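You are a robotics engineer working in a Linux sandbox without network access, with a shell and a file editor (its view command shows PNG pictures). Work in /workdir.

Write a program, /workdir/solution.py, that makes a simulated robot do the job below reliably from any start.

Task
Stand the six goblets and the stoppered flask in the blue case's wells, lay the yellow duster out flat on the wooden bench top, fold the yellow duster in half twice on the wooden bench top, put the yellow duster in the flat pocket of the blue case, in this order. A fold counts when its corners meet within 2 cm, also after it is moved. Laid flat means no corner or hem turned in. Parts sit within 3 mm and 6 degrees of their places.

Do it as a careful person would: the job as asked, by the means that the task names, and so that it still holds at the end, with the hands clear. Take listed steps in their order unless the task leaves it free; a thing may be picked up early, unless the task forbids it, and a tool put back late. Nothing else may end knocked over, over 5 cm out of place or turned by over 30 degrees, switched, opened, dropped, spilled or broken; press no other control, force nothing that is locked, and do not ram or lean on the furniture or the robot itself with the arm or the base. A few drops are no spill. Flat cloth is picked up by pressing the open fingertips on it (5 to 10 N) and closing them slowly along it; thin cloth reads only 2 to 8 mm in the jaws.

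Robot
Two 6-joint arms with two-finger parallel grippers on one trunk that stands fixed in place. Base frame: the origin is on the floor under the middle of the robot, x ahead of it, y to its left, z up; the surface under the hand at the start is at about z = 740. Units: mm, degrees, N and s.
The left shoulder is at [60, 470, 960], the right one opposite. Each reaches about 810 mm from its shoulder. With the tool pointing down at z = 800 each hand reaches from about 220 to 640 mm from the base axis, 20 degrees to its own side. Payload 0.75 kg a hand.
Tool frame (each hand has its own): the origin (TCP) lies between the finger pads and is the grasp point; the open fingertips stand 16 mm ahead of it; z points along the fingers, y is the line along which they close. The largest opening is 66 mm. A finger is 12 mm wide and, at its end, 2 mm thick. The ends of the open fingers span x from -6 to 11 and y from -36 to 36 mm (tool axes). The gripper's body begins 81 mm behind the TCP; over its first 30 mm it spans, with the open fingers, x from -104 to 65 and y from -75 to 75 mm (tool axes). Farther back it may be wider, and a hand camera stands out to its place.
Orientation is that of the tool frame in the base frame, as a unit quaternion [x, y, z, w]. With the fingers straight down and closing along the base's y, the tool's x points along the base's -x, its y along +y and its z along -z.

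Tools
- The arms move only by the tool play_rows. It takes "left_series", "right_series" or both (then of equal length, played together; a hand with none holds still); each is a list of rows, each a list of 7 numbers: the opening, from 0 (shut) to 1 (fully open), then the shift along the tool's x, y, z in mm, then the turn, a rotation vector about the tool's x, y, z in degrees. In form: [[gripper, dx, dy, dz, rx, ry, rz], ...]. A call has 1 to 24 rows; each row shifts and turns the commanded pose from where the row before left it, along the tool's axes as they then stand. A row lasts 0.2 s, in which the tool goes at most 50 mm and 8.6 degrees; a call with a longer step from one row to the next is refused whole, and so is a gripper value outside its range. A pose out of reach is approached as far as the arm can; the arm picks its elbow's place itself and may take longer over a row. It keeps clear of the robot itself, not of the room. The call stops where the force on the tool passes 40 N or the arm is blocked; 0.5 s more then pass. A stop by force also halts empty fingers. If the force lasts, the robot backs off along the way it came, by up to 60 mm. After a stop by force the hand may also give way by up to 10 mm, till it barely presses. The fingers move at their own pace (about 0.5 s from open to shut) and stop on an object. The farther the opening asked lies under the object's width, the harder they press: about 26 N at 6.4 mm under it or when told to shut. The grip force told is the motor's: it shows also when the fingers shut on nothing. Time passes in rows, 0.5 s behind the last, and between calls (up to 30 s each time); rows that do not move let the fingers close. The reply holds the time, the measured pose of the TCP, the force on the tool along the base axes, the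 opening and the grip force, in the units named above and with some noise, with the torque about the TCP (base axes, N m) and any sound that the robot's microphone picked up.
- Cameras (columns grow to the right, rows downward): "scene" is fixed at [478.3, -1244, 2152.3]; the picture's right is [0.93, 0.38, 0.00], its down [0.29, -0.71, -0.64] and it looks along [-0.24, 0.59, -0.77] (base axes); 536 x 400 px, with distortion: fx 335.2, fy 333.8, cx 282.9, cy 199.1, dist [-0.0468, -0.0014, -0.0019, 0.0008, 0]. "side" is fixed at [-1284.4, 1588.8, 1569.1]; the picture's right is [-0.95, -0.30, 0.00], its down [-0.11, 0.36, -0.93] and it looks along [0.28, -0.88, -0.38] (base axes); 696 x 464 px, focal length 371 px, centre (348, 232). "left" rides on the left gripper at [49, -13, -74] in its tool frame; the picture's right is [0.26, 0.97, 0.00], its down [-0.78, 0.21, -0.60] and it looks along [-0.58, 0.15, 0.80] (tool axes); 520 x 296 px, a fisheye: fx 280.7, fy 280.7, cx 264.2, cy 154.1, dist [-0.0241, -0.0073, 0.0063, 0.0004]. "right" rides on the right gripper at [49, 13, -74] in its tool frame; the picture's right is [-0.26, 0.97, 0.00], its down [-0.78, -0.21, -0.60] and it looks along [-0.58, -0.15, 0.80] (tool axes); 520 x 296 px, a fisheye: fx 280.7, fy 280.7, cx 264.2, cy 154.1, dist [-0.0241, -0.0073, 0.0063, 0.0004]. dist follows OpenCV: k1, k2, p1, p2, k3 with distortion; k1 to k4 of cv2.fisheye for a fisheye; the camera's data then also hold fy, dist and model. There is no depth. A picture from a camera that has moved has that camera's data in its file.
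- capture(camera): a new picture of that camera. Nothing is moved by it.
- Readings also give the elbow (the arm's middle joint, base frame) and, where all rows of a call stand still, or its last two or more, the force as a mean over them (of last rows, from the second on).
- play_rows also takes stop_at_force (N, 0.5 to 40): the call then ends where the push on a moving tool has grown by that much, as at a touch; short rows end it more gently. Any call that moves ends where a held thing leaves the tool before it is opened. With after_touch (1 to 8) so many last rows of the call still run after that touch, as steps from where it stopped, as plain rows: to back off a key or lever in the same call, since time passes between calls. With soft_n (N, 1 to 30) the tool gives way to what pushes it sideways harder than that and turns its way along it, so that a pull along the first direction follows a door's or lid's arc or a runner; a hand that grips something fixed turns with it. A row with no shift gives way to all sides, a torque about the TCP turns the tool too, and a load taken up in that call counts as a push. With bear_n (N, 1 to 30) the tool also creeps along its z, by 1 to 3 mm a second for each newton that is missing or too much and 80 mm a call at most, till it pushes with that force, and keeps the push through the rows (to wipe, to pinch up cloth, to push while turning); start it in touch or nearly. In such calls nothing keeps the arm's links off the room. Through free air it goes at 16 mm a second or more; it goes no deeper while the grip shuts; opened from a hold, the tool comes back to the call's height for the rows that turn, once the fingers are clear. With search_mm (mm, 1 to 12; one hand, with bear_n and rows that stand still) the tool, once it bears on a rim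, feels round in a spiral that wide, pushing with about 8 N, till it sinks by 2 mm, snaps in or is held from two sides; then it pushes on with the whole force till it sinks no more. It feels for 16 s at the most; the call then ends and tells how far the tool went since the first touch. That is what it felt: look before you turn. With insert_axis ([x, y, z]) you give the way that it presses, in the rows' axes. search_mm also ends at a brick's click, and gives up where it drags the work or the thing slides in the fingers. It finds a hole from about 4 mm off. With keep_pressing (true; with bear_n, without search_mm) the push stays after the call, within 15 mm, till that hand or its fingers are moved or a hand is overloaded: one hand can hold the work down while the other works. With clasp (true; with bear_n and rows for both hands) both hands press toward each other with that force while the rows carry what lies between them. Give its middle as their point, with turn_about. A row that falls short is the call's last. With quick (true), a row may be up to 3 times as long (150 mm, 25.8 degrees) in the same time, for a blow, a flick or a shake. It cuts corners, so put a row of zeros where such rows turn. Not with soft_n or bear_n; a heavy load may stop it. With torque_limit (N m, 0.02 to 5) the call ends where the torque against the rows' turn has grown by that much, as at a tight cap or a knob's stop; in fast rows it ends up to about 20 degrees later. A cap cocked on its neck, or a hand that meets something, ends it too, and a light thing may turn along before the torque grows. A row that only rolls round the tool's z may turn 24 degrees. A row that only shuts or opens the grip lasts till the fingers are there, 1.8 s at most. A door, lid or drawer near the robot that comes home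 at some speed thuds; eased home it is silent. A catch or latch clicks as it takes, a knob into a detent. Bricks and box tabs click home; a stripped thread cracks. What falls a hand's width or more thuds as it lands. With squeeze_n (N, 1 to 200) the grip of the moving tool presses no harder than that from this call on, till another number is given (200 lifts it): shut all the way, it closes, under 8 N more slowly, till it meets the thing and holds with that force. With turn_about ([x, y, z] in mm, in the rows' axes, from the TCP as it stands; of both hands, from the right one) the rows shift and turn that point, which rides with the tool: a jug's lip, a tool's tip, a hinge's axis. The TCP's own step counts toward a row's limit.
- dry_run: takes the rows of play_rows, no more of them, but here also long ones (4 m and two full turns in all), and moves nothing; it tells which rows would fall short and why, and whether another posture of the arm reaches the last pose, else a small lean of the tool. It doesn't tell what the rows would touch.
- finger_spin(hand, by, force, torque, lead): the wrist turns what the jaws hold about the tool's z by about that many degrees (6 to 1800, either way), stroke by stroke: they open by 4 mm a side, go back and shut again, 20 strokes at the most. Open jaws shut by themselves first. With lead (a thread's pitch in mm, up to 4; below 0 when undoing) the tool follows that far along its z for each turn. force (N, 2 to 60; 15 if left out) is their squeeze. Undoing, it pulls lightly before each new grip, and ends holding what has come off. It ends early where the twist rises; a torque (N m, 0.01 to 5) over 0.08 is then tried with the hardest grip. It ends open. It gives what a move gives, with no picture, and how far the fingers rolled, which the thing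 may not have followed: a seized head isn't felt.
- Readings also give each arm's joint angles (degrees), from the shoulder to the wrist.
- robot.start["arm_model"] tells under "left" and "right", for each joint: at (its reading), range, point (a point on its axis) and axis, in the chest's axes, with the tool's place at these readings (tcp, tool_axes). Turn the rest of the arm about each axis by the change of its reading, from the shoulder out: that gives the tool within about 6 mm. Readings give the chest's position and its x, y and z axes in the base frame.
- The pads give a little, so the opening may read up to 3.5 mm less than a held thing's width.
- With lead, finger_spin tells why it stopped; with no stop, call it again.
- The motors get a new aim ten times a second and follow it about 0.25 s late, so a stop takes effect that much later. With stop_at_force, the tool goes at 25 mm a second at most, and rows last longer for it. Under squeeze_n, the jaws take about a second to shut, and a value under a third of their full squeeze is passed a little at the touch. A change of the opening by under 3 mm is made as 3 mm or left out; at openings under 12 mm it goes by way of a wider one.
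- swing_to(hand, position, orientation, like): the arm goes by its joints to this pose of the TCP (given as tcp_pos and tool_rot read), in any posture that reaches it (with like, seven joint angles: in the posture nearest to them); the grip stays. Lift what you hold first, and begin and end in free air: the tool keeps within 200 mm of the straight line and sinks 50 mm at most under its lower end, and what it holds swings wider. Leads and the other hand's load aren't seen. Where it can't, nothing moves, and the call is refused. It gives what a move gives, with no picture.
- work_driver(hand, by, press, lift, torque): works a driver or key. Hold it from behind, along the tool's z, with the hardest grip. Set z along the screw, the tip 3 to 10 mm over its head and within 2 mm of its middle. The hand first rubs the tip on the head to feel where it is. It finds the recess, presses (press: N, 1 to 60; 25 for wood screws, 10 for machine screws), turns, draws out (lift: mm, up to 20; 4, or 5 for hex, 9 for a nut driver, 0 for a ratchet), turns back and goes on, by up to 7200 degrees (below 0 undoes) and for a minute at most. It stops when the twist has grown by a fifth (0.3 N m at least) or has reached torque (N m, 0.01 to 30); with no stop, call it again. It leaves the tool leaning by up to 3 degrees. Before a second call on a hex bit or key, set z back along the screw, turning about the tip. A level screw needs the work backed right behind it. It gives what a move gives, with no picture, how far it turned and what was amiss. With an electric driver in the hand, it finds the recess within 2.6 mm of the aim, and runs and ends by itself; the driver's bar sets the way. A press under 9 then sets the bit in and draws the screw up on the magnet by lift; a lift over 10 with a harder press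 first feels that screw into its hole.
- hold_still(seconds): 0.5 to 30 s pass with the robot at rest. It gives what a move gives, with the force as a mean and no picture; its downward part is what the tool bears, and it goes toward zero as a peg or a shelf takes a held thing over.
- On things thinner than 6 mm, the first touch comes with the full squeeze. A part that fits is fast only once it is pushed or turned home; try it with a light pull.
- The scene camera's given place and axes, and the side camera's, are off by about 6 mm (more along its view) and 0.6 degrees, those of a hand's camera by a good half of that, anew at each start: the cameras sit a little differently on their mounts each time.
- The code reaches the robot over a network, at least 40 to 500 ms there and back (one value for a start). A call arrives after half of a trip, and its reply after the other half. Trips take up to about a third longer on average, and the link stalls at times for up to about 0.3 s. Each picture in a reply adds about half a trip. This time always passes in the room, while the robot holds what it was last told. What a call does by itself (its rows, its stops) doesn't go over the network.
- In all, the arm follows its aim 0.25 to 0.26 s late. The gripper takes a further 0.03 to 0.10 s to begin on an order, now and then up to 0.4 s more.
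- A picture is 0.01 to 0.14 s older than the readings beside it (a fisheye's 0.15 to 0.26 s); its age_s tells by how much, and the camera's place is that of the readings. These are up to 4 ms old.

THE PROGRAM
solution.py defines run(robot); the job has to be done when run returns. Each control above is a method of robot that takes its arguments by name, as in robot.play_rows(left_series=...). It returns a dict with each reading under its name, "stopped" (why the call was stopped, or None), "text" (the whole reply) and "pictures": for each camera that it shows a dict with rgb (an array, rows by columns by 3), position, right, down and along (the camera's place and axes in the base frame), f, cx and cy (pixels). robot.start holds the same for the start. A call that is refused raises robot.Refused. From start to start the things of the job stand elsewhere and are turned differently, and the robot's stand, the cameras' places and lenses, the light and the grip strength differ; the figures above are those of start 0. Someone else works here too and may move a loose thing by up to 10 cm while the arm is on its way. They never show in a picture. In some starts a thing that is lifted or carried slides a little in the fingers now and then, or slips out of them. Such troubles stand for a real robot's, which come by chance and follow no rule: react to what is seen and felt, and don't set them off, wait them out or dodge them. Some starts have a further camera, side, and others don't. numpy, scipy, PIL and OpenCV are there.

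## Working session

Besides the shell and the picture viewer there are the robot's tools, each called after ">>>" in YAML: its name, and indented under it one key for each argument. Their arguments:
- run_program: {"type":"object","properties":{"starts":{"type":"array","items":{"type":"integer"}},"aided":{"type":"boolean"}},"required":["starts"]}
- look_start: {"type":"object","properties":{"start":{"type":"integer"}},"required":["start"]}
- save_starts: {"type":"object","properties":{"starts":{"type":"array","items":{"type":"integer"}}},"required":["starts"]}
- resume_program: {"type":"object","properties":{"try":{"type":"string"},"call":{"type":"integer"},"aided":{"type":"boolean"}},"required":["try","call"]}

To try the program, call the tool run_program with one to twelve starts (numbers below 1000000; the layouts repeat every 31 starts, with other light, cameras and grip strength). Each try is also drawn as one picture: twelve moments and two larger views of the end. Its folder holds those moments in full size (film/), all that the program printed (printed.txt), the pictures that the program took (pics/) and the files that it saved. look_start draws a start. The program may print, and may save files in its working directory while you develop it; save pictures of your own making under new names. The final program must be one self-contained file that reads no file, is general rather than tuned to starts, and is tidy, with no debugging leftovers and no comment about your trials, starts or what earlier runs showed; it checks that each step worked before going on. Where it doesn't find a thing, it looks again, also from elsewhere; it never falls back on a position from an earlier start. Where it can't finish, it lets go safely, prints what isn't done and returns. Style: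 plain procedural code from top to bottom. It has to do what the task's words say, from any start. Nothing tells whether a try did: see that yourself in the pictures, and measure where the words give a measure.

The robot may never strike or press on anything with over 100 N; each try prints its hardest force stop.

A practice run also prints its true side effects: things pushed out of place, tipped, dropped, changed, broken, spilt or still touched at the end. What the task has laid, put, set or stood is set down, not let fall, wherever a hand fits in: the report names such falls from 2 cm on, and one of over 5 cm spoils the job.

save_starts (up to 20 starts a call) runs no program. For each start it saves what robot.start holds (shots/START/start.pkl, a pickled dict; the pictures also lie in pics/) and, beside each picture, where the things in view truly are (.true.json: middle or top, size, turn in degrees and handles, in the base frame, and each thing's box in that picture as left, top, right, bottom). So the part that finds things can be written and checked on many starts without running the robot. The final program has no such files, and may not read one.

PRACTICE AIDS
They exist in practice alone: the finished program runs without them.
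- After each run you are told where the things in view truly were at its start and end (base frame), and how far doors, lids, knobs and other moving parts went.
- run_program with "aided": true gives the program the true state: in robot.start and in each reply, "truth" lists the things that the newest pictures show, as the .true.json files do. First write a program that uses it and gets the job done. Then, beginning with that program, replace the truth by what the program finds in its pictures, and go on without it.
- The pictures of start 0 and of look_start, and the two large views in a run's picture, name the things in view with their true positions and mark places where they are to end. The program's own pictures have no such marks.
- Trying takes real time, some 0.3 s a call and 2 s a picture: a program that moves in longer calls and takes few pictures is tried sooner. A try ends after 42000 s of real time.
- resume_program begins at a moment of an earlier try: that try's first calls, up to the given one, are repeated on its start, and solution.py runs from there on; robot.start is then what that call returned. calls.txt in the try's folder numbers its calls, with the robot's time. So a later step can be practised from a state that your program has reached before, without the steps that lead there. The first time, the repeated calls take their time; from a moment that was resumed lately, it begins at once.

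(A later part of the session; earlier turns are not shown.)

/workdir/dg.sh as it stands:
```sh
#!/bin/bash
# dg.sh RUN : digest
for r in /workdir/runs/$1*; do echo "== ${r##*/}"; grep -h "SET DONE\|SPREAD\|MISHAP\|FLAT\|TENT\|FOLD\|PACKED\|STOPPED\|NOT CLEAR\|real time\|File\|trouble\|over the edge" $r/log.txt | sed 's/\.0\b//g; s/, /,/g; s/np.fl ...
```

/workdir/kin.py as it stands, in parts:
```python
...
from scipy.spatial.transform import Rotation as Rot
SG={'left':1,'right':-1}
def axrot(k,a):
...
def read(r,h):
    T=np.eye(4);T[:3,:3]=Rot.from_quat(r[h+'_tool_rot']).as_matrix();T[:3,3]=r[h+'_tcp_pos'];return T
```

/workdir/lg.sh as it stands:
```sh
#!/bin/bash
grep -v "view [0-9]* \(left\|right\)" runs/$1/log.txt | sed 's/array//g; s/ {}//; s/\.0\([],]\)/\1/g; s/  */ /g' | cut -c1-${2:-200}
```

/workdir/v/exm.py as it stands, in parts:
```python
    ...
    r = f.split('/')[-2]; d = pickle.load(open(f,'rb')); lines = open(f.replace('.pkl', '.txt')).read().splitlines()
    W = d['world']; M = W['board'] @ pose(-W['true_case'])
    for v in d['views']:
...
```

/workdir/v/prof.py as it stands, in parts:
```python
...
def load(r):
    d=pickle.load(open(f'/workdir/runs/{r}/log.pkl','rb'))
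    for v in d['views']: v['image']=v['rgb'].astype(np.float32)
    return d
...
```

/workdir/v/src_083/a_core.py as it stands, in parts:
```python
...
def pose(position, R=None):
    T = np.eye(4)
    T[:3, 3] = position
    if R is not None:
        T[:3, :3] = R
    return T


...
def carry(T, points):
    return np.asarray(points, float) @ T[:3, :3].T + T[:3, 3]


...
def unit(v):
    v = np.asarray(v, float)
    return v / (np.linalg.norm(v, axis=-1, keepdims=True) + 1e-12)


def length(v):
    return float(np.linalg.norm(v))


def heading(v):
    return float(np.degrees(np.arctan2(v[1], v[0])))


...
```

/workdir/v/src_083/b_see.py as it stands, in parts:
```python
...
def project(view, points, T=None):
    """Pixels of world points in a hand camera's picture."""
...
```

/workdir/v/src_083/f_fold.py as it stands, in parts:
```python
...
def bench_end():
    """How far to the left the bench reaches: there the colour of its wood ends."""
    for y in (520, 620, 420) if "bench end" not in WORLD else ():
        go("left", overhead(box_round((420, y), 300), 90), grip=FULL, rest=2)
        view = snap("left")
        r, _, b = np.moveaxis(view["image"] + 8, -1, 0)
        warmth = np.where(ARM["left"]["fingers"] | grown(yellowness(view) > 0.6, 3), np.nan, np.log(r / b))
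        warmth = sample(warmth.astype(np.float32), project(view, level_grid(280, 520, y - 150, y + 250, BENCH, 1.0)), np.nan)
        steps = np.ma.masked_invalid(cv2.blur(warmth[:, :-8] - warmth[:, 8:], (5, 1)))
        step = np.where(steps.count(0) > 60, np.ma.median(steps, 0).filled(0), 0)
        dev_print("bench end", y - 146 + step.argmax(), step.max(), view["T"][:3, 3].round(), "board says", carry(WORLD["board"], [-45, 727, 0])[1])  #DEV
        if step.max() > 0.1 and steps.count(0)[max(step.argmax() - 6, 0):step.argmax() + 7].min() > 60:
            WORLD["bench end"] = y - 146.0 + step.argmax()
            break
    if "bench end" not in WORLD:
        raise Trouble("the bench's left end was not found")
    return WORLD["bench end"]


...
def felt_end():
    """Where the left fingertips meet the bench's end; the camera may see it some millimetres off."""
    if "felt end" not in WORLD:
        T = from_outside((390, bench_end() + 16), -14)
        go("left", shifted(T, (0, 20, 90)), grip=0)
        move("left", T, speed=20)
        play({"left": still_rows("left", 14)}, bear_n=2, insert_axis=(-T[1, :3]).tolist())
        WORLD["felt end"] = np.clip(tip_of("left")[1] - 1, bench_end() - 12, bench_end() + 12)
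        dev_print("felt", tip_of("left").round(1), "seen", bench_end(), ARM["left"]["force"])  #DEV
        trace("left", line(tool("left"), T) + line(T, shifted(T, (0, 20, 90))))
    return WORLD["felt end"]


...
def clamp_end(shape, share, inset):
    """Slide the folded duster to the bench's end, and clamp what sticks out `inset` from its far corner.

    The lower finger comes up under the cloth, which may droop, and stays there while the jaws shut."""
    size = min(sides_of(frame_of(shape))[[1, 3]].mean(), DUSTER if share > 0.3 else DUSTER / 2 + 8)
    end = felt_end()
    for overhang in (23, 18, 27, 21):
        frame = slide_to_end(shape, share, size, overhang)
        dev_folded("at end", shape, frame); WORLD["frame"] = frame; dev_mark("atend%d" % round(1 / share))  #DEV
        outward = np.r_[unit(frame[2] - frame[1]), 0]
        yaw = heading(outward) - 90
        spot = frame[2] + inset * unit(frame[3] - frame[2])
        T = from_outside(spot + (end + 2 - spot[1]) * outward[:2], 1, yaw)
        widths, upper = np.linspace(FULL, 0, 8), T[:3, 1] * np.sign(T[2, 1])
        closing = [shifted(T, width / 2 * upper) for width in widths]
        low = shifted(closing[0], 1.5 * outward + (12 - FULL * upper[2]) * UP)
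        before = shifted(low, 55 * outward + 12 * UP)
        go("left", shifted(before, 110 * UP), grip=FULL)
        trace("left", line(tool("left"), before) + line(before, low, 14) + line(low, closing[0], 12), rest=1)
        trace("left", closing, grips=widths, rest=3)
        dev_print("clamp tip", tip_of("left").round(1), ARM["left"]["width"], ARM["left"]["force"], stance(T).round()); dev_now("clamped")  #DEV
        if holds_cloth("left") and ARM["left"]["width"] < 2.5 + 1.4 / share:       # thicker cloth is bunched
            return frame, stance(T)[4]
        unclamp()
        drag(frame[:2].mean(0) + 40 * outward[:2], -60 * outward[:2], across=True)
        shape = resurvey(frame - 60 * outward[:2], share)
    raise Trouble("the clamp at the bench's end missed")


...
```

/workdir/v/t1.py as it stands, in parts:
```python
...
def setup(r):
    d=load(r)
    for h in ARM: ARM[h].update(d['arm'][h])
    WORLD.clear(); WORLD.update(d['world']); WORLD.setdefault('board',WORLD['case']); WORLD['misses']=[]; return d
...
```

```bash
cd /workdir && for r in 080 082; do ./dg.sh $r | grep "==\|TENT\|FOLD1\|FOLD2\|PACKED\|MISHAP" | sed "s/^\[[0-9]* [0-9]*s\] //; s/dents.*APART//; s/excess {'left': //; s/'right': //; s/[(){}]//g; s/ sides//" | awk '/==/{printf "\n%s: ", $2; next} {printf "%s | ", $0}'; done
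```

```text
080_start0: TENT 7.1,-14.8 along 4.4 | MISHAP its halves came out unequal | TENT 6.3,-8.5 along 3.9 | FOLD1 [124,293,148,281]  [15,19] | MISHAP the corners do not meet after the first fold | TENT -1.3,0 along 11.7 | FOLD1 [146,282,118,275]  [6,24] | FOLD2 [141,141,141,142]  [5,5,10,12,16,20] | PACKED [145,136,127,142]  [3,7,10,13,16,18] | 
080_start10: TENT 9.9,8.6 along 4.5 | FOLD1 [139,282,144,282]  [3,6] | FOLD2 [145,142,146,144]  [2,2,9,9,10,10] | PACKED [147,136,111,144]  [1,2,14,14,16,16] | 
080_start13: TENT 2.2,8.1 along 13.1 | MISHAP its halves came out unequal | TENT 7,-17 along -5.2 | MISHAP its halves came out unequal | TENT -10.1,-6.8 along 8 | FOLD1 [145,286,132,276]  [4,10] | FOLD2 [136,144,143,137]  [3,5,8,8,8,9] | PACKED [139,134,137,137]  [3,6,6,11,13,14] | 
080_start14: TENT 10.7,4.6 along 4 | FOLD1 [137,290,138,276]  [11,25] | FOLD2 [145,150,141,127]  [7,8,16,19,20,24] | MISHAP the corners do not meet after the second fold | MISHAP no two neighbouring corners were found | TENT 12.4,4.4 along -6.6 | FOLD1 [139,281,133,280]  [6,7] | FOLD2 [139,145,143,137]  [6,7,10,12,16,16] | PACKED [138,138,121,137]  [5,9,12,12,20,22] | 
080_start19: TENT 3.9,-11.4 along 6.4 | FOLD1 [140,285,143,273]  [9,16] | FOLD2 [144,144,144,147]  [5,10,12,14,19,23] | PACKED [135,135,124,144]  [8,11,12,17,21,25] | 
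080_start2: MISHAP the way to the duster is not free | MISHAP no two neighbouring corners were found | MISHAP no two neighbouring corners were found | 
080_start22: TENT 5.2,-13.6 along 6.9 | MISHAP its halves came out unequal | TENT -3.9,18.3 along 22 | MISHAP its halves came out unequal | TENT -13.4,2 along 21.8 | MISHAP its halves came out unequal | TENT 9.5,0.7 along 4.5 | FOLD1 [138,284,145,279]  [11,14] | FOLD2 [134,140,144,138]  [4,7,8,9,11,13] | PACKED [115,135,126,146]  [4,9,10,12,13,17] | 
080_start24: TENT 5.8,nan along 37 | MISHAP its halves came out unequal | MISHAP the flat duster could not be slid within both hands' reach | MISHAP the way to the duster is not free | TENT -25.4,nan along 12.4 | MISHAP its halves came out unequal | TENT 2.1,-6.3 along -3.9 | FOLD1 [148,273,132,279]  [26,28] | MISHAP the corners do not meet after the first fold | MISHAP no two neighbouring corners were found | TENT -4,-7.4 along -0.4 | FOLD1 [133,294,140,281]  [13,22] | FOLD2 [133,155,147,146]  [10,13,13,14,22,27] | MISHAP the corners do not meet after the second fold | 
080_start3: MISHAP no two neighbouring corners were found | MISHAP no two neighbouring corners were found | 
080_start4: TENT 10.2,nan along 12.9 | MISHAP its halves came out unequal | TENT 7.2,1.9 along 4.7 | FOLD1 [140,290,134,270]  [7,11] | FOLD2 [141,150,146,140]  [4,9,12,14,17,25] | PACKED [145,135,114,139]  [4,5,7,14,15,16] | 
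080_start7: TENT 8.5,-21.9 along -2.4 | MISHAP its halves came out unequal | TENT 12.3,-23.4 along -9.3 | MISHAP its halves came out unequal | TENT -6.4,27.8 along 29.5 | MISHAP its halves came out unequal | TENT 12.1,2.8 along 8.6 | MISHAP its halves came out unequal | TENT 1.4,-6.9 along 9.3 | FOLD1 [129,288,135,280]  [8,11] | FOLD2 [133,157,146,155]  [7,12,20,27,31,38] | MISHAP the corners do not meet after the second fold | TENT -6,-20.7 along 0.1 | MISHAP its halves came out unequal | TENT -4.7,1 along 12.5 | FOLD1 [142,276,121,283]  [2,4] | FOLD2 [140,148,145,140]  [1,6,8,9,9,10] | PACKED [141,134,143,141]  [2,7,8,9,9,10] | 
080_start9: MISHAP the right hand cannot reach the bench beside the case | MISHAP the right hand cannot reach the bench beside the case | MISHAP the right hand cannot reach the bench beside the case | MISHAP the right hand cannot reach the bench beside the case | MISHAP the right hand cannot reach the bench beside the case | MISHAP the right hand cannot reach the bench beside the case | MISHAP the right hand cannot reach the bench beside the case | MISHAP the right hand cannot reach the bench beside the case | MISHAP the right hand cannot reach the bench beside the case | MISHAP the right hand cannot reach the bench beside the case | MISHAP the right hand cannot reach the bench beside the case | MISHAP the right hand cannot reach the bench beside the case | MISHAP the right hand cannot reach the bench beside the case | MISHAP the right hand cannot reach the bench beside the case | MISHAP the right hand cannot reach the bench beside the case | MISHAP the right hand cannot reach the bench beside the case | MISHAP the right hand cannot reach the bench beside the case | MISHAP the right hand cannot reach the bench beside the case | MISHAP the right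 hand cannot reach the bench beside the case | 
082_start1: TENT 9.5,-2.2 along -2.3 | FOLD1 [137,288,143,278]  [9,12] | FOLD2 [145,141,144,144]  [2,11,11,12,14,14] | PACKED [137,137,115,138]  [4,5,6,9,12,12] | 
082_start11: 
082_start12: TENT 7.6,5.9 along 3.8 | FOLD1 [144,284,141,278]  [8,11] | FOLD2 [143,142,142,140]  [3,5,7,7,9,9] | PACKED [138,133,134,141]  [4,4,7,9,9,12] | 
082_start15: 
082_start2: TENT 5.8,14.6 along 12.7 | MISHAP its halves came out unequal | TENT 7.1,nan along 7.8 | FOLD1 [158,309,131,285]  [29,72] | MISHAP the corners do not meet after the first fold | TENT 9.6,15.2 along 8.5 | MISHAP its halves came out unequal | TENT 11.9,11.3 along 7.4 | FOLD1 [134,287,142,283]  [8,17] | FOLD2 [141,145,141,142]  [8,13,14,18,19,20] | PACKED [151,129,106,145]  [9,11,15,19,19,23] | 
082_start21: TENT -14.7,-1.5 along 18.2 | MISHAP its halves came out unequal | TENT 7,3.8 along -0.7 | FOLD1 [140,280,140,278]  [5,7] | FOLD2 [151,140,140,143]  [3,5,12,13,15,15] | PACKED [118,141,129,139]  [2,5,9,10,12,13] | 
082_start29: MISHAP no two neighbouring corners were found | MISHAP no two neighbouring corners were found | MISHAP no two neighbouring corners were found | 
082_start3: 
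082_start5: TENT 9.1,2.9 along 5.8 | FOLD1 [139,284,143,280]  [9,11] | FOLD2 [143,146,141,136]  [4,7,10,13,13,13] | PACKED [139,132,143,140]  [3,5,6,13,13,16] | 
082_start6: MISHAP the hanging duster's lowest corner was missed | MISHAP no two neighbouring corners were found | MISHAP no two neighbouring corners were found | 
082_start8: TENT 9.1,4.4 along -2 | FOLD1 [140,286,142,280]  [4,8] | FOLD2 [144,144,143,137]  [4,7,10,11,14,18] | PACKED [128,134,106,147]  [4,7,7,9,9,12] | 
082_start9: TENT nan,nan along 3.2 | FOLD1 [139,281,141,283]  [6,6] | FOLD2 [145,142,142,140]  [6,7,8,9,10,13] | PACKED [145,138,115,138]  [3,3,4,6,7,8] | 
```

```bash
cd /workdir && cat v/folds.py; python3 v/folds.py 080; python3 v/folds.py 082
```

```text
import re,glob,sys,numpy as np
np.set_printoptions(suppress=True)
C=lambda l:np.array(eval(re.search(r'corners (\[\[.*?\]\])',l)[1]),float)
I=lambda v:str(np.round(v).astype(int).tolist()).replace(' ','')
for r in sorted(sum([glob.glob('/workdir/runs/%s*'%a) for a in sys.argv[1:]],[])):
    L=open(r+'/log.txt').read().splitlines(); k=None
    for i,l in enumerate(L):
        if '] frame' in l and 'corners' in L[i+1]:
            c=C(L[i+1]); m=c.mean(0); k=[int(np.argmin(np.linalg.norm(c[:,:2]-m[:2]-d,axis=1))) for d in ((-139,-139),(139,-139),(139,139),(-139,139))]
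            f=c[k]; a=f[1]+f[2]-f[0]-f[3]; b=f[2]+f[3]-f[0]-f[1]; ts=278*a@b/np.linalg.norm(a)/np.linalg.norm(b); sk=l.split()[-1]
        if 'TENT' in l: tent=' '.join(re.findall(r'[-\d.]+(?=\))|nan',l.replace('np.float64','')))+' along '+l.split()[-1]
        if ' drift ' in l: drift=l.split()[-1]
        if k is None or 'corners [[' not in l: continue
        f=C(l)[k]
        if ' hanging ' in l: hang='hang dz R %d L %d'%(f[0,2]-f[1,2],f[3,2]-f[2,2])
        if 'FOLD1' in l: print(r[-11:],'skew',sk,'true %.0f'%ts,'|',tent,'drift',drift,hang,'| R',I((f[1]-f[0])[:2]),'L',I((f[2]-f[3])[:2]),re.search(r'sides (\[.*?\])',l)[1].replace(' ',''))
        for tag in ('clamped','FOLD2','turned','PACKED'):
            if '] '+tag in l and (tag!='clamped' or np.ptp(f[:,1])>100): print('      %-7s from bottom corner:'%tag,[I((f[j]-f[0])[:2]) for j in (1,2,3)] if tag!='clamped' else ('R',I((f[1]-f[0])[:2]),'L',I((f[2]-f[3])[:2])))
/080_start0 skew 12.0 true 10 | 6.3 -8.5 along 3.9 drift 16 hang dz R -16 L 0 | R [6,18] L [6,15] [124,293,148,281]
/080_start0 skew 11.0 true 1 | -1.3 0.0 along 11.7 drift 36 hang dz R 1 L -33 | R [5,-2] L [-18,-16] [146,282,118,275]
      clamped from bottom corner: ('R', '[4,-2]', 'L', '[-15,-5]')
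      FOLD2   from bottom corner: ['[3,-4]', '[-15,3]', '[-3,4]']
      turned  from bottom corner: ['[3,4]', '[-4,-14]', '[-6,-2]']
      PACKED  from bottom corner: ['[2,2]', '[-4,-15]', '[-5,-8]']
080_start10 skew 5.2 true 0 | 9.9 8.6 along 4.5 drift 18 hang dz R 6 L -2 | R [4,-1] L [3,-1] [139,282,144,282]
      clamped from bottom corner: ('R', '[3,-1]', 'L', '[2,-1]')
      FOLD2   from bottom corner: ['[2,0]', '[5,-9]', '[3,-9]']
      turned  from bottom corner: ['[-1,2]', '[8,6]', '[7,5]']
      PACKED  from bottom corner: ['[2,1]', '[16,-1]', '[16,0]']
080_start13 skew 6.1 true 7 | -10.1 -6.8 along 8.0 drift 32 hang dz R -13 L -14 | R [-8,6] L [1,4] [145,286,132,276]
      clamped from bottom corner: ('R', '[-8,7]', 'L', '[5,4]')
      FOLD2   from bottom corner: ['[-8,4]', '[-2,-2]', '[-4,6]']
      turned  from bottom corner: ['[-4,-8]', '[1,-1]', '[-6,-4]']
      PACKED  from bottom corner: ['[4,-7]', '[9,-5]', '[3,-7]']
080_start14 skew 7.4 true -2 | 10.7 4.6 along 4.0 drift 16 hang dz R 8 L 1 | R [5,-9] L [22,-13] [137,290,138,276]
      clamped from bottom corner: ('R', '[4,-9]', 'L', '[21,-6]')
      FOLD2   from bottom corner: ['[1,-8]', '[3,-15]', '[-16,-18]']
080_start14 skew -2.2 true -2 | 12.4 4.4 along -6.6 drift 0 hang dz R 4 L -1 | R [4,-5] L [6,-4] [139,281,133,280]
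      clamped from bottom corner: ('R', '[3,-4]', 'L', '[8,-3]')
      FOLD2   from bottom corner: ['[3,-4]', '[-4,-11]', '[-10,-13]']
      turned  from bottom corner: ['[2,1]', '[8,-6]', '[10,-12]']
      PACKED  from bottom corner: ['[4,0]', '[10,-6]', '[14,-17]']
080_start19 skew 14.8 true 4 | 3.9 -11.4 along 6.4 drift 26 hang dz R -27 L -1 | R [-15,-6] L [5,-6] [140,285,143,273]
      clamped from bottom corner: ('R', '[-15,-4]', 'L', '[6,-5]')
      FOLD2   from bottom corner: ['[-12,-5]', '[11,-6]', '[7,-8]']
      turned  from bottom corner: ['[5,-13]', '[6,11]', '[7,7]']
      PACKED  from bottom corner: ['[6,-16]', '[5,9]', '[11,3]']
080_start22 skew 9.4 true 9 | 9.5 0.7 along 4.5 drift 18 hang dz R -15 L 3 | R [-13,-3] L [10,-5] [138,284,145,279]
      clamped from bottom corner: ('R', '[-11,0]', 'L', '[8,-1]')
      FOLD2   from bottom corner: ['[-11,0]', '[1,3]', '[-6,5]']
      turned  from bottom corner: ['[0,-11]', '[-3,2]', '[-6,-5]']
      PACKED  from bottom corner: ['[3,-13]', '[-3,3]', '[-5,-6]']
080_start24 skew 0.7 true 3 | 2.1 -6.3 along -3.9 drift 0 hang dz R -30 L -9 | R [-25,-5] L [28,-2] [148,273,132,279]
080_start24 skew 1.4 true 11 | -4.0 -7.4 along -0.4 drift 0 hang dz R -19 L -8 | R [-2,13] L [-11,16] [133,294,140,281]
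      clamped from bottom corner: ('R', '[0,14]', 'L', '[-12,18]')
      FOLD2   from bottom corner: ['[2,13]', '[-5,-13]', '[10,3]']
/080_start4 skew 7.6 true 4 | 7.2 1.9 along 4.7 drift 19 hang dz R 0 L -14 | R [7,8] L [0,7] [140,290,134,270]
      clamped from bottom corner: ('R', '[8,8]', 'L', '[-1,8]')
      FOLD2   from bottom corner: ['[6,6]', '[9,7]', '[12,21]']
      turned  from bottom corner: ['[-6,6]', '[-8,10]', '[-21,11]']
      PACKED  from bottom corner: ['[2,0]', '[1,-2]', '[-13,0]']
/080_start7 skew 13.9 true 11 | 1.4 -6.9 along 9.3 drift 36 hang dz R -30 L -12 | R [-10,7] L [4,7] [129,288,135,280]
      clamped from bottom corner: ('R', '[-8,8]', 'L', '[4,7]')
      FOLD2   from bottom corner: ['[-6,4]', '[18,-24]', '[15,-12]']
/080_start7 skew 9.4 true 4 | -4.7 1.0 along 12.5 drift 36 hang dz R 2 L -13 | R [1,1] L [-4,-1] [142,276,121,283]
      clamped from bottom corner: ('R', '[1,1]', 'L', '[-4,-2]')
      FOLD2   from bottom corner: ['[0,-1]', '[0,-9]', '[3,-6]']
      turned  from bottom corner: ['[1,-1]', '[9,0]', '[6,3]']
      PACKED  from bottom corner: ['[0,-2]', '[7,-3]', '[4,-2]']
/082_start1 skew 4.1 true 6 | 9.5 -2.2 along -2.3 drift 0 hang dz R -4 L 0 | R [9,8] L [6,7] [137,288,143,278]
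      clamped from bottom corner: ('R', '[9,9]', 'L', '[6,7]')
      FOLD2   from bottom corner: ['[10,7]', '[14,-3]', '[12,8]']
      turned  from bottom corner: ['[-7,10]', '[2,15]', '[-9,13]']
      PACKED  from bottom corner: ['[3,2]', '[12,3]', '[1,3]']
082_start12 skew 4.8 true 3 | 7.6 5.9 along 3.8 drift 15 hang dz R 6 L -3 | R [4,-1] L [6,-5] [144,284,141,278]
      clamped from bottom corner: ('R', '[5,-1]', 'L', '[7,-5]')
      FOLD2   from bottom corner: ['[5,-1]', '[3,1]', '[-2,0]']
      turned  from bottom corner: ['[2,5]', '[-1,3]', '[-1,-2]']
      PACKED  from bottom corner: ['[6,3]', '[3,1]', '[3,-8]']
/082_start2 skew 7.8 true 12 | 7.1 nan along 7.8 drift 31 hang dz R 15 L 0 | R [64,33] L [9,28] [158,309,131,285]
/082_start2 skew 7.8 true 6 | 11.9 11.3 along 7.4 drift 30 hang dz R 1 L 1 | R [15,8] L [5,6] [134,287,142,283]
      clamped from bottom corner: ('R', '[15,9]', 'L', '[5,7]')
      FOLD2   from bottom corner: ['[15,9]', '[17,-10]', '[13,2]']
      turned  from bottom corner: ['[-11,16]', '[7,18]', '[-4,14]']
      PACKED  from bottom corner: ['[2,2]', '[21,1]', '[9,-1]']
082_start21 skew 1.1 true -5 | 7.0 3.8 along -0.7 drift 0 hang dz R 1 L 0 | R [6,3] L [5,1] [140,280,140,278]
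      clamped from bottom corner: ('R', '[6,3]', 'L', '[4,-3]')
      FOLD2   from bottom corner: ['[3,0]', '[13,7]', '[11,9]']
      turned  from bottom corner: ['[-1,3]', '[-9,11]', '[-12,10]']
      PACKED  from bottom corner: ['[2,0]', '[-5,7]', '[-9,6]']
/082_start5 skew 9.2 true 11 | 9.1 2.9 along 5.8 drift 23 hang dz R -6 L 3 | R [7,5] L [7,8] [139,284,143,280]
      clamped from bottom corner: ('R', '[7,6]', 'L', '[4,8]')
      FOLD2   from bottom corner: ['[6,4]', '[8,-9]', '[8,4]']
      turned  from bottom corner: ['[-4,6]', '[9,9]', '[-5,8]']
      PACKED  from bottom corner: ['[3,0]', '[15,0]', '[2,0]']
/082_start8 skew 0.6 true 7 | 9.1 4.4 along -2.0 drift 0 hang dz R -7 L 3 | R [2,3] L [5,6] [140,286,142,280]
      clamped from bottom corner: ('R', '[2,3]', 'L', '[3,8]')
      FOLD2   from bottom corner: ['[3,3]', '[9,5]', '[9,15]']
      turned  from bottom corner: ['[-3,3]', '[-6,9]', '[-16,9]']
      PACKED  from bottom corner: ['[5,-3]', '[3,0]', '[-6,-1]']
/082_start9 skew 3.2 true 16 | nan nan along 3.2 drift 13 hang dz R -1 L 1 | R [3,5] L [4,5] [139,281,141,283]
      clamped from bottom corner: ('R', '[3,6]', 'L', '[4,6]')
      FOLD2   from bottom corner: ['[4,5]', '[9,-1]', '[8,9]']
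      turned  from bottom corner: ['[-5,3]', '[0,9]', '[-10,8]']
      PACKED  from bottom corner: ['[3,-2]', '[8,1]', '[1,0]']
```

```bash
cd /workdir && for f in runs/0[6-8]*/log.pkl; do d=${f%/log.pkl}; grep -q "FOLD2\|PACKED" $d/log.txt && echo -n "${d##*/} "; done; cat > v/cs.py <<'EOF'
# cs.py TAG RUN... : the corner stack, enlarged
from t1 import *
import re
tiles=[]
for r in sys.argv[2:]:
    d=setup(r); L=open(f'/workdir/runs/{r}/log.txt').read().splitlines()
    for l in L:
        if any('] '+t in l for t in sys.argv[1].split(',')) and 'corners [[' in l:
            n=int(l[1:].split()[0]); C=np.array(eval(re.search(r'corners (\[\[.*?\]\])',l)[1]),float); v=[v for v in d['views'] if v['call']<=n][-1]
            c=project(v,C.mean(0)); k=5; h=32
            M=np.array([[k,0,k*(h-c[0])],[0,k,k*(h-c[1])]],float); im=cv2.warpAffine(v['rgb'],M,(2*h*k,2*h*k),flags=cv2.INTER_CUBIC)
            for p,z in zip(project(v,C),C[:,2]): cv2.circle(im,tuple(int(x) for x in M@[*p,1]),2,(0,0,255),-1)
            cv2.putText(im,'%s %s d%d'%(r,l.split()[2],length(v['T'][:3,3]-C.mean(0))),(3,14),0,.45,(255,255,255),1); tiles.append(im)
while len(tiles)%4: tiles.append(0*tiles[0])
cv2.imwrite('a.png',np.vstack([np.hstack(tiles[i:i+4]) for i in range(0,min(len(tiles),12),4)])[...,::-1])
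EOF
```

```text
061_start13 072_start3 073_start3 074_start3 
```

```bash
cd /workdir/v && python3 cs.py FOLD2,turned,PACKED 061_start13 072_start3 073_start3 074_start3; grep -n -A22 "^def overhead" ../src/*.py | cut -d- -f3-
```

```text
../src/d_cloth_see.py:113:def overhead(points, twist):
    """The pose from which the left camera shows most of these places of the bench, as much from above as it can."""
    arm, points = ARM["left"], np.c_[points, np.full(len(points), BENCH)]
    free = cv2.distanceTransform(np.pad(~arm["fingers"], 1).astype(np.uint8), cv2.DIST_L2, 3)[1:-1, 1:-1]
    middle, plans = (points.min(0) + points.max(0)) / 2, []
    for distance, slant, lean, swing in product(range(280, 581, 60), (24, 34, 44), (0, 10, 20, 30), range(-twist, twist + 1, 45)):
        R = aimed(bearing("left", middle), lean) @ turn(2, swing) @ turn(1, slant)
        sight = R @ turn(2, -15) @ turn(1, -slant) @ UP
        T = pose(middle - distance * sight - R @ arm["mount"][:3, 3], R)
        shown = np.minimum(sample(free, project(arm["lens"], points, T @ arm["mount"])), 8).mean() / 8
        plans.append((distance / 60 + lean / 6 + abs(swing) / 90 - 100 * shown, T))
    for _, T in sorted(plans, key=lambda plan: plan[0]):
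        if (reachable("left", T) and length((T[:3, 3] - shoulder("left"))[:2]) > 215
                and clearance("left", T, FULL) > 30 and hands_apart("left", T) > 60):
            return T
    raise Trouble("the left camera cannot be brought over the duster")


def glance(points, twist=135):
    """A map from one picture of these places."""
    go("left", overhead(points, twist), grip=FULL, rest=2)
    return bench_map(snap("left"))
```

View /workdir/v/a.png

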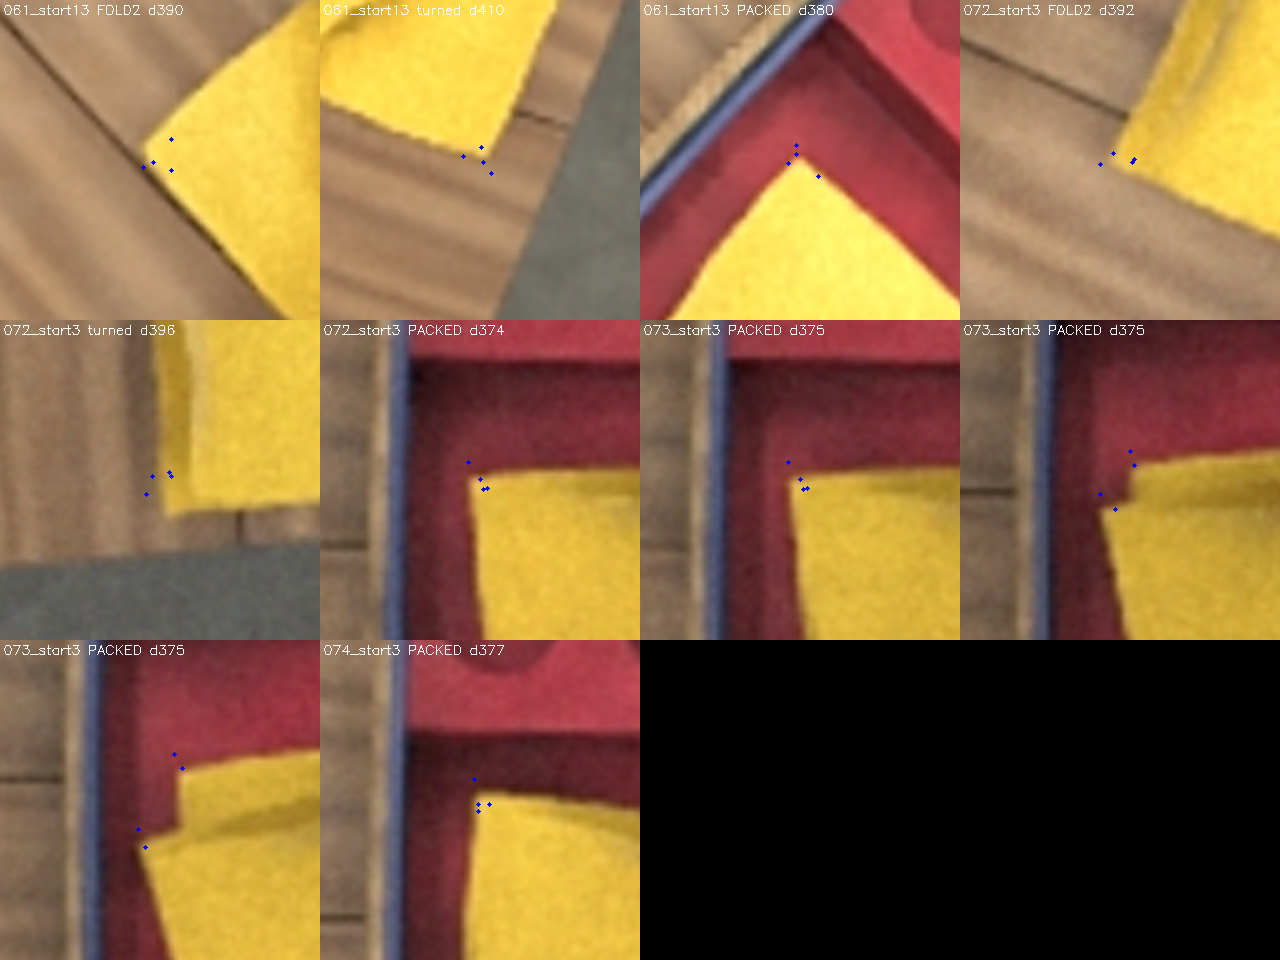

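```bash
cd /workdir/v && cat > f2.py <<'EOF'
from t1 import *
import re, os
C=lambda l:np.array(eval(re.search(r'corners (\[\[.*?\]\])',l)[1]),float)
I=lambda v:str(np.round(v).astype(int).tolist()).replace(' ','')
for r in sorted(sum([glob.glob('/workdir/runs/%s*'%a) for a in sys.argv[1:]],[])):
    if not os.path.exists(r+'/mark_fold2.pkl'): continue
    n,arm,W=pickle.load(open(r+'/mark_atend2.pkl','rb')); L=open(r+'/log.txt').read().splitlines()
    i=[k for k,l in enumerate(L) if 'MARK atend2' in l][-1]; j=[k for k in range(i,len(L)) if '] FOLD2' in L[k]]
    if not j: continue
    a=C(L[i-1]); cl=C([l for l in L[i:j[0]] if '] clamped open' in l][0]); f=C(L[j[0]])
    tip=np.array(re.search(r'clamp tip \[(.*?)\]',[l for l in L[i:j[0]] if 'clamp tip' in l][0])[1].split(),float)
    R=np.argsort(a[:,1])[:2]; Lf=np.argsort(a[:,1])[2:]; fr=W['frame']
    by=W['true_case'][1]-93; end=carry(W['board']@pose(-W['true_case']),[400,by+820,740])[1]
    way=unit(fr[1]-fr[2]); reach=(fr[1:3].mean(0)-tip[:2])@way-(W['felt end']-W['bench end'])-3.5; dest=tip[:2]+2*reach*way
    over=np.hypot(cl[Lf,1]-end-2,cl[Lf,2]-741)
    print(r[-11:],'end seen %+.0f felt %+.0f tip %+.0f'%(W['bench end']-end,W['felt end']-end,tip[1]-end),'| Rcorner seen-true',I(fr[1]-a[R,:2].mean(0)),'Lx',I(fr[2][0]-a[Lf,0].mean()),'moved',I((cl-a)[R,:2].mean(0)),I((f-cl)[R,:2].mean(0)),
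      '| over assumed %.0f true'%(fr[2,1]-tip[1]),I(over),'aside',I(cl[Lf,0].mean()-tip[0]),'| land-dest',I(f[Lf,:2].mean(0)-dest),'| ERR',I((f[Lf]-f[R])[:,:2].mean(0)))
EOF
python3 f2.py 079 080 082
```

```text
079_start14 end seen -4 felt -1 tip -0 | Rcorner seen-true [4,-7] Lx 3 moved [2,2] [3,-2] | over assumed 20 true [16,28] aside 44 | land-dest [47,-30] | ERR [-4,-2]
/080_start0 end seen +1 felt -0 tip +0 | Rcorner seen-true [13,-2] Lx 16 moved [0,0] [0,-1] | over assumed 21 true [17,21] aside 36 | land-dest [29,-14] | ERR [-10,6]
080_start10 end seen -0 felt +3 tip +4 | Rcorner seen-true [13,-7] Lx 17 moved [0,1] [4,-2] | over assumed 10 true [15,16] aside 34 | land-dest [43,-32] | ERR [3,-9]
080_start13 end seen -3 felt -2 tip -2 | Rcorner seen-true [3,-9] Lx 4 moved [0,0] [0,-2] | over assumed 21 true [16,21] aside 48 | land-dest [48,-25] | ERR [1,0]
080_start14 end seen -5 felt -2 tip -0 | Rcorner seen-true [4,-10] Lx 4 moved [2,2] [1,0] | over assumed 12 true [12,16] aside 50 | land-dest [42,-30] | ERR [-8,-10]
080_start19 end seen -7 felt -3 tip -3 | Rcorner seen-true [17,-12] Lx 8 moved [0,0] [0,-4] | over assumed 13 true [14,15] aside 44 | land-dest [48,-29] | ERR [15,-4]
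080_start22 end seen -1 felt +1 tip +4 | Rcorner seen-true [6,-1] Lx 7 moved [0,1] [1,2] | over assumed 16 true [16,18] aside 44 | land-dest [47,-24] | ERR [3,4]
080_start24 end seen -1 felt +1 tip +0 | Rcorner seen-true [4,-9] Lx 10 moved [0,3] [1,-4] | over assumed 17 true [19,31] aside 43 | land-dest [47,-38] | ERR [2,-12]
/080_start4 end seen +3 felt +1 tip +1 | Rcorner seen-true [7,-5] Lx 2 moved [0,0] [0,-2] | over assumed 32 true [19,27] aside 46 | land-dest [52,-23] | ERR [8,11]
/080_start7 end seen -8 felt -1 tip -0 | Rcorner seen-true [11,-7] Lx 10 moved [0,4] [0,-2] | over assumed 17 true [21,21] aside 44 | land-dest [44,-35] | ERR [2,-7]
/082_start1 end seen -2 felt +2 tip +3 | Rcorner seen-true [12,-8] Lx 12 moved [0,0] [0,-2] | over assumed 15 true [17,25] aside 40 | land-dest [45,-27] | ERR [8,-1]
082_start12 end seen +0 felt +3 tip +2 | Rcorner seen-true [10,-3] Lx 13 moved [0,0] [0,0] | over assumed 15 true [14,19] aside 37 | land-dest [40,-23] | ERR [-2,1]
/082_start2 end seen +0 felt +0 tip +0 | Rcorner seen-true [10,-8] Lx 5 moved [0,2] [2,1] | over assumed 17 true [17,26] aside 48 | land-dest [48,-25] | ERR [8,-8]
082_start21 end seen +1 felt +2 tip +2 | Rcorner seen-true [8,-6] Lx 8 moved [0,3] [-2,-2] | over assumed 22 true [13,18] aside 44 | land-dest [47,-22] | ERR [10,8]
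/082_start5 end seen -3 felt -3 tip -2 | Rcorner seen-true [2,-9] Lx 1 moved [0,1] [0,-3] | over assumed 20 true [18,27] aside 50 | land-dest [54,-24] | ERR [5,-4]
/082_start8 end seen +1 felt +1 tip +1 | Rcorner seen-true [5,-4] Lx 2 moved [-1,1] [0,-3] | over assumed 31 true [17,25] aside 48 | land-dest [51,-30] | ERR [8,8]
/082_start9 end seen -1 felt -0 tip +1 | Rcorner seen-true [4,-8] Lx 6 moved [0,0] [0,-2] | over assumed 21 true [20,27] aside 46 | land-dest [48,-30] | ERR [6,2]
```

```bash
cd /workdir/v && cat >> f2.py <<'EOF'
    rows=globals().setdefault('rows',[]); sd=eval(re.search(r'sides (\[.*?\])',L[i-1])[1])
    rows.append(((tip[:2]-fr[2])@way, W['felt end']-W['bench end'], tip[1]-W['felt end'], heading(way)+90, (fr[1]-tip[:2])@way, (f[Lf]-f[R])[:,1].mean()))
X=np.array(rows); print(X.round(1).tolist()); y=X[:,-1]; print('sd',y.std().round(1), 'mean', X.mean(0))
for cols in ([0],[0,1],[0,4],[0,1,4],[0,1,3],[0,1,2,3,4]):
    A=np.c_[X[:,cols]-X[:,cols].mean(0),np.ones(len(X))]; c=np.linalg.lstsq(A,y,rcond=None)[0]; print(cols,np.round(c,2).tolist(),'res %.1f'%np.sqrt(((A@c-y)**2).sum()/(len(y)-A.shape[1])))
EOF
python3 f2.py 079 080 082 | tail -8
```

```text
[[20.3, 3.1, 1.0, 0.0, 256.6, -2.5], [19.3, -1.3, 0.5, 2.3, 259.4, 5.5], [13.6, 2.7, 1.8, -4.0, 264.6, -9.0], [21.7, 1.0, 0.1, -1.3, 260.1, 0.0], [14.3, 3.7, 1.4, -2.9, 265.4, -10.0], [15.4, 3.7, 0.3, -2.5, 264.8, -4.5], [19.2, 1.5, 2.8, -3.8, 259.5, 4.0], [20.7, 1.9, -0.8, -3.9, 260.1, -11.5], [32.7, -2.1, 0.4, -0.7, 254.4, 11.0], [16.6, 6.6, 0.8, 0.9, 261.3, -7.0], [16.0, 4.1, 0.9, -1.3, 261.3, -1.0], [14.8, 2.3, -0.4, -0.2, 262.0, 1.0], [18.6, -0.2, 0.1, -2.2, 262.0, -8.5], [25.2, 0.6, 0.6, -4.0, 262.9, 8.0], [19.2, 0.7, 0.3, 1.3, 259.5, -4.5], [32.3, 0.2, 0.1, -1.8, 255.6, 8.5], [25.0, 1.1, 1.1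, -4.2, 259.3, 1.5]]
sd 6.7 mean [ 20.3   1.7   0.6  -1.7 260.5  -1.1]
[0] [0.88, -1.12] res 5.0
[0, 1] [0.71, -0.69, -1.12] res 5.0
[0, 4] [0.79, -0.19, -1.12] res 5.1
[0, 1, 4] [0.63, -0.69, -0.19, -1.12] res 5.2
[0, 1, 3] [0.74, -0.62, 0.58, -1.12] res 5.0
[0, 1, 2, 3, 4] [1.14, -0.67, 3.04, 1.37, 0.73, -1.12] res 4.7
```

```bash
cd /workdir && for r in 082_start2 082_start9 082_start21 082_start5; do echo == $r; grep "\] hems right\|aim right\|pinch right\|press right\|TENT" runs/$r/log.txt | sed 's/np.float64//g; s/view [0-9]* //; s/  */ /g' | cut -d']' -f2- | cut -c1-120; done; grep -n -A48 "^def pinch_pose" src/e_cloth.py | cut -d- -f2-
```

```text
== 082_start2
 hems right [nan nan] true [-125.9 139.6] along [-13. 1.] tilt 33
 aim right shift 0.0 extra 3.0 size 275 nan
 pinch right [357. 146. 744.] yaw 87 tilt 34 down [-2.5 1. 0.1 0.5 0. 0.2] [ -9.2 -14.9 10.2]
 hems right [ 94.8 104.3] true [-90.9 101.6] along [-20. -4.] tilt 33
 TENT excess {'left': (5.8), 'right': (14.6)} along 12.7
 hems right [nan nan] true [-126.5 135.2] along [-16. -4.] tilt 37
 aim right shift 0.0 extra 3.0 size 275 nan
 pinch right [356. 156. 744.] yaw 87 tilt 38 down [-0.7 2.5 0. 0.8 0.2 -0.3] [ -8.3 -13.6 10.6]
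 hems right [94.1 nan] true [-88.3 116.6] along [-16. 4.] tilt 38
 TENT excess {'left': (7.1), 'right': (nan)} along 7.8
 hems right [nan nan] true [-131.1 134.3] along [-16. -5.] tilt 34
 aim right shift 0.0 extra 3.0 size 275 nan
 pinch right [354. 146. 744.] yaw 87 tilt 34 down [1.4 2.3 0.3 0.5 0. 0.2] [ -7.5 -13. 9.8]
 hems right [86.2 96.4] true [-83.7 94.3] along [-19. -10.] tilt 34
 TENT excess {'left': (9.6), 'right': (15.2)} along 8.5
 hems right [ nan 133.7] true [-115.9 132.8] along [-16. -3.] tilt 34
 aim right shift -2.3 extra 3.0 size 275 nan
 pinch right [333. 156. 744.] yaw 88 tilt 34 down [ 1.7 4.2 0.2 1.4 -0.3 -0.3] [ -8.4 -16.1 8. ]
 hems right [89.8 96.1] true [-86.5 94.4] along [-16. -9.] tilt 34
 TENT excess {'left': (11.9), 'right': (11.3)} along 7.4
== 082_start9
 hems right [nan nan] true [-111.9 136.2] along [-11. -2.] tilt 33
 aim right shift 0.0 extra 3.0 size 275 nan
 pinch right [335. 152. 744.] yaw -269 tilt 34 down [ 1.5 4.4 1.2 1.4 -0.2 -0.5] [ -5.1 -10.4 9.1]
 hems right [ nan 105.2] true [-106.2 105.8] along [-7. -0.] tilt 33
 TENT excess {'left': (nan), 'right': (nan)} along 3.2
== 082_start21
 hems right [ nan 136.6] true [-126.2 133.2] along [-22. -4.] tilt 30
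 aim right shift -1.4 extra 3.0 size 275 nan
 pinch right [331. 146. 744.] yaw 86 tilt 30 down [ 3.6 8.5 0.3 1.5 -0.3 0.1] [ -8.1 -16. 7. ]
 hems right [88. 81.4] true [-78.5 77.5] along [-30. -12.] tilt 32
 TENT excess {'left': (-14.7), 'right': (-1.5)} along 18.2
 hems right [ nan 140.] true [-121.9 136.4] along [-17. -14.] tilt 25
 aim right shift -0.7 extra 3.0 size 275 nan
 pinch right [323. 138. 744.] yaw 75 tilt 24 down [ 2.3 3.5 -0.3 1.1 -0.3 -0.2] [ -6.8 -15.3 7.5]
 hems right [99.3 98.1] true [-93.3 93.2] along [-18. -19.] tilt 25
 TENT excess {'left': (7.0), 'right': (3.8)} along -0.7
== 082_start5
 hems right [nan nan] true [-132.4 135.6] along [-17. -6.] tilt 34
 aim right shift 0.0 extra 3.0 size 275 nan
 pinch right [363. 146. 744.] yaw 82 tilt 34 down [ 4.5 4.2 -0.7 1.2 -0.4 -0.1] [ -7.8 -14. 7.9]
 hems right [101.7 99.6] true [-97.3 102.1] along [-8. -7.] tilt 34
 TENT excess {'left': (9.1), 'right': (2.9)} along 5.8
113:def pinch_pose(hand, spot, yaw, tilt=0.0):
    """The pose for a pinch, on the bench or in the pocket, if the arm reaches it and keeps clear there."""
    packed = np.all(np.abs(pocket_places(spot)) < POCKET_SIZE / 2)
    T = tips_at(hand, spot, POCKET + 8 - BENCH if packed else 4, yaw, tilt)
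    if T is None or T[2, 2] > -0.7 or clearance(hand, shifted(T, (4 if packed else -4) * UP), PINCH_OPENING) < 7:
        return None
    return T


def downward(T, force):
    return dict(bear_n=force, insert_axis=(T[:3, :3].T @ -UP).tolist())


def press_on(hand, T):
    """Set the open fingertips on the cloth and keep them pressing there."""
    far = length(tool(hand)[:2, 3] - T[:2, 3]) > 60
    if (far and go(hand, raised(hand, T, np.clip(tool(hand)[2, 3] - T[2, 3], 60, 170)), grip=PINCH_OPENING)
            or go(hand, raised(hand, T, 40), grip=PINCH_OPENING) or move(hand, T, speed=14)):
        raise Trouble("the way to the duster is not free")
    play({hand: still_rows(hand, 6)}, keep_pressing=True, **downward(T, 6))
    dev_print("pinch", hand, carry(T, FINGERTIP).round(), "yaw", round(yaw_of(hand)), "tilt", round(np.degrees(np.arccos(-T[2, 2]))), "down", gap(tool(hand), T).round(1), ARM[hand]["force"])  #DEV


def gather(hand, T):
    """Close the pressing fingertips along the cloth and lift a little. Tells whether they hold it."""
    for _ in range(3):
        widths = np.r_[np.arange(ARM[hand]["width"] - 4, 0, -4), 0, 0, 0]
        if not play({hand: [[w / FULL, 0.05 * (-1) ** k, 0, 0, 0, 0, 0] for k, w in enumerate(widths)]}, **downward(T, 6)):
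            break
    ARM[hand]["grip"] = 0.0
    move(hand, raised(hand, T, 14), speed=12)
    anchor(hand)
    dev_print(" width", ARM[hand]["width"])  #DEV
    return holds_cloth(hand)


def pinch(hand, T):
    press_on(hand, T)
    return gather(hand, T)


def let_go(hands, rise=70.0):
    for hand in hands:
        ARM[hand]["grip"] = 30.0
    play({hand: still_rows(hand, 2) for hand in hands})
    lead({hand: [raised(hand, tool(hand), rise)] for hand in hands}, speed=18)


def drag(spot, shift, swivel=0.0, opening=56.0, across=False, back=0.0):
```

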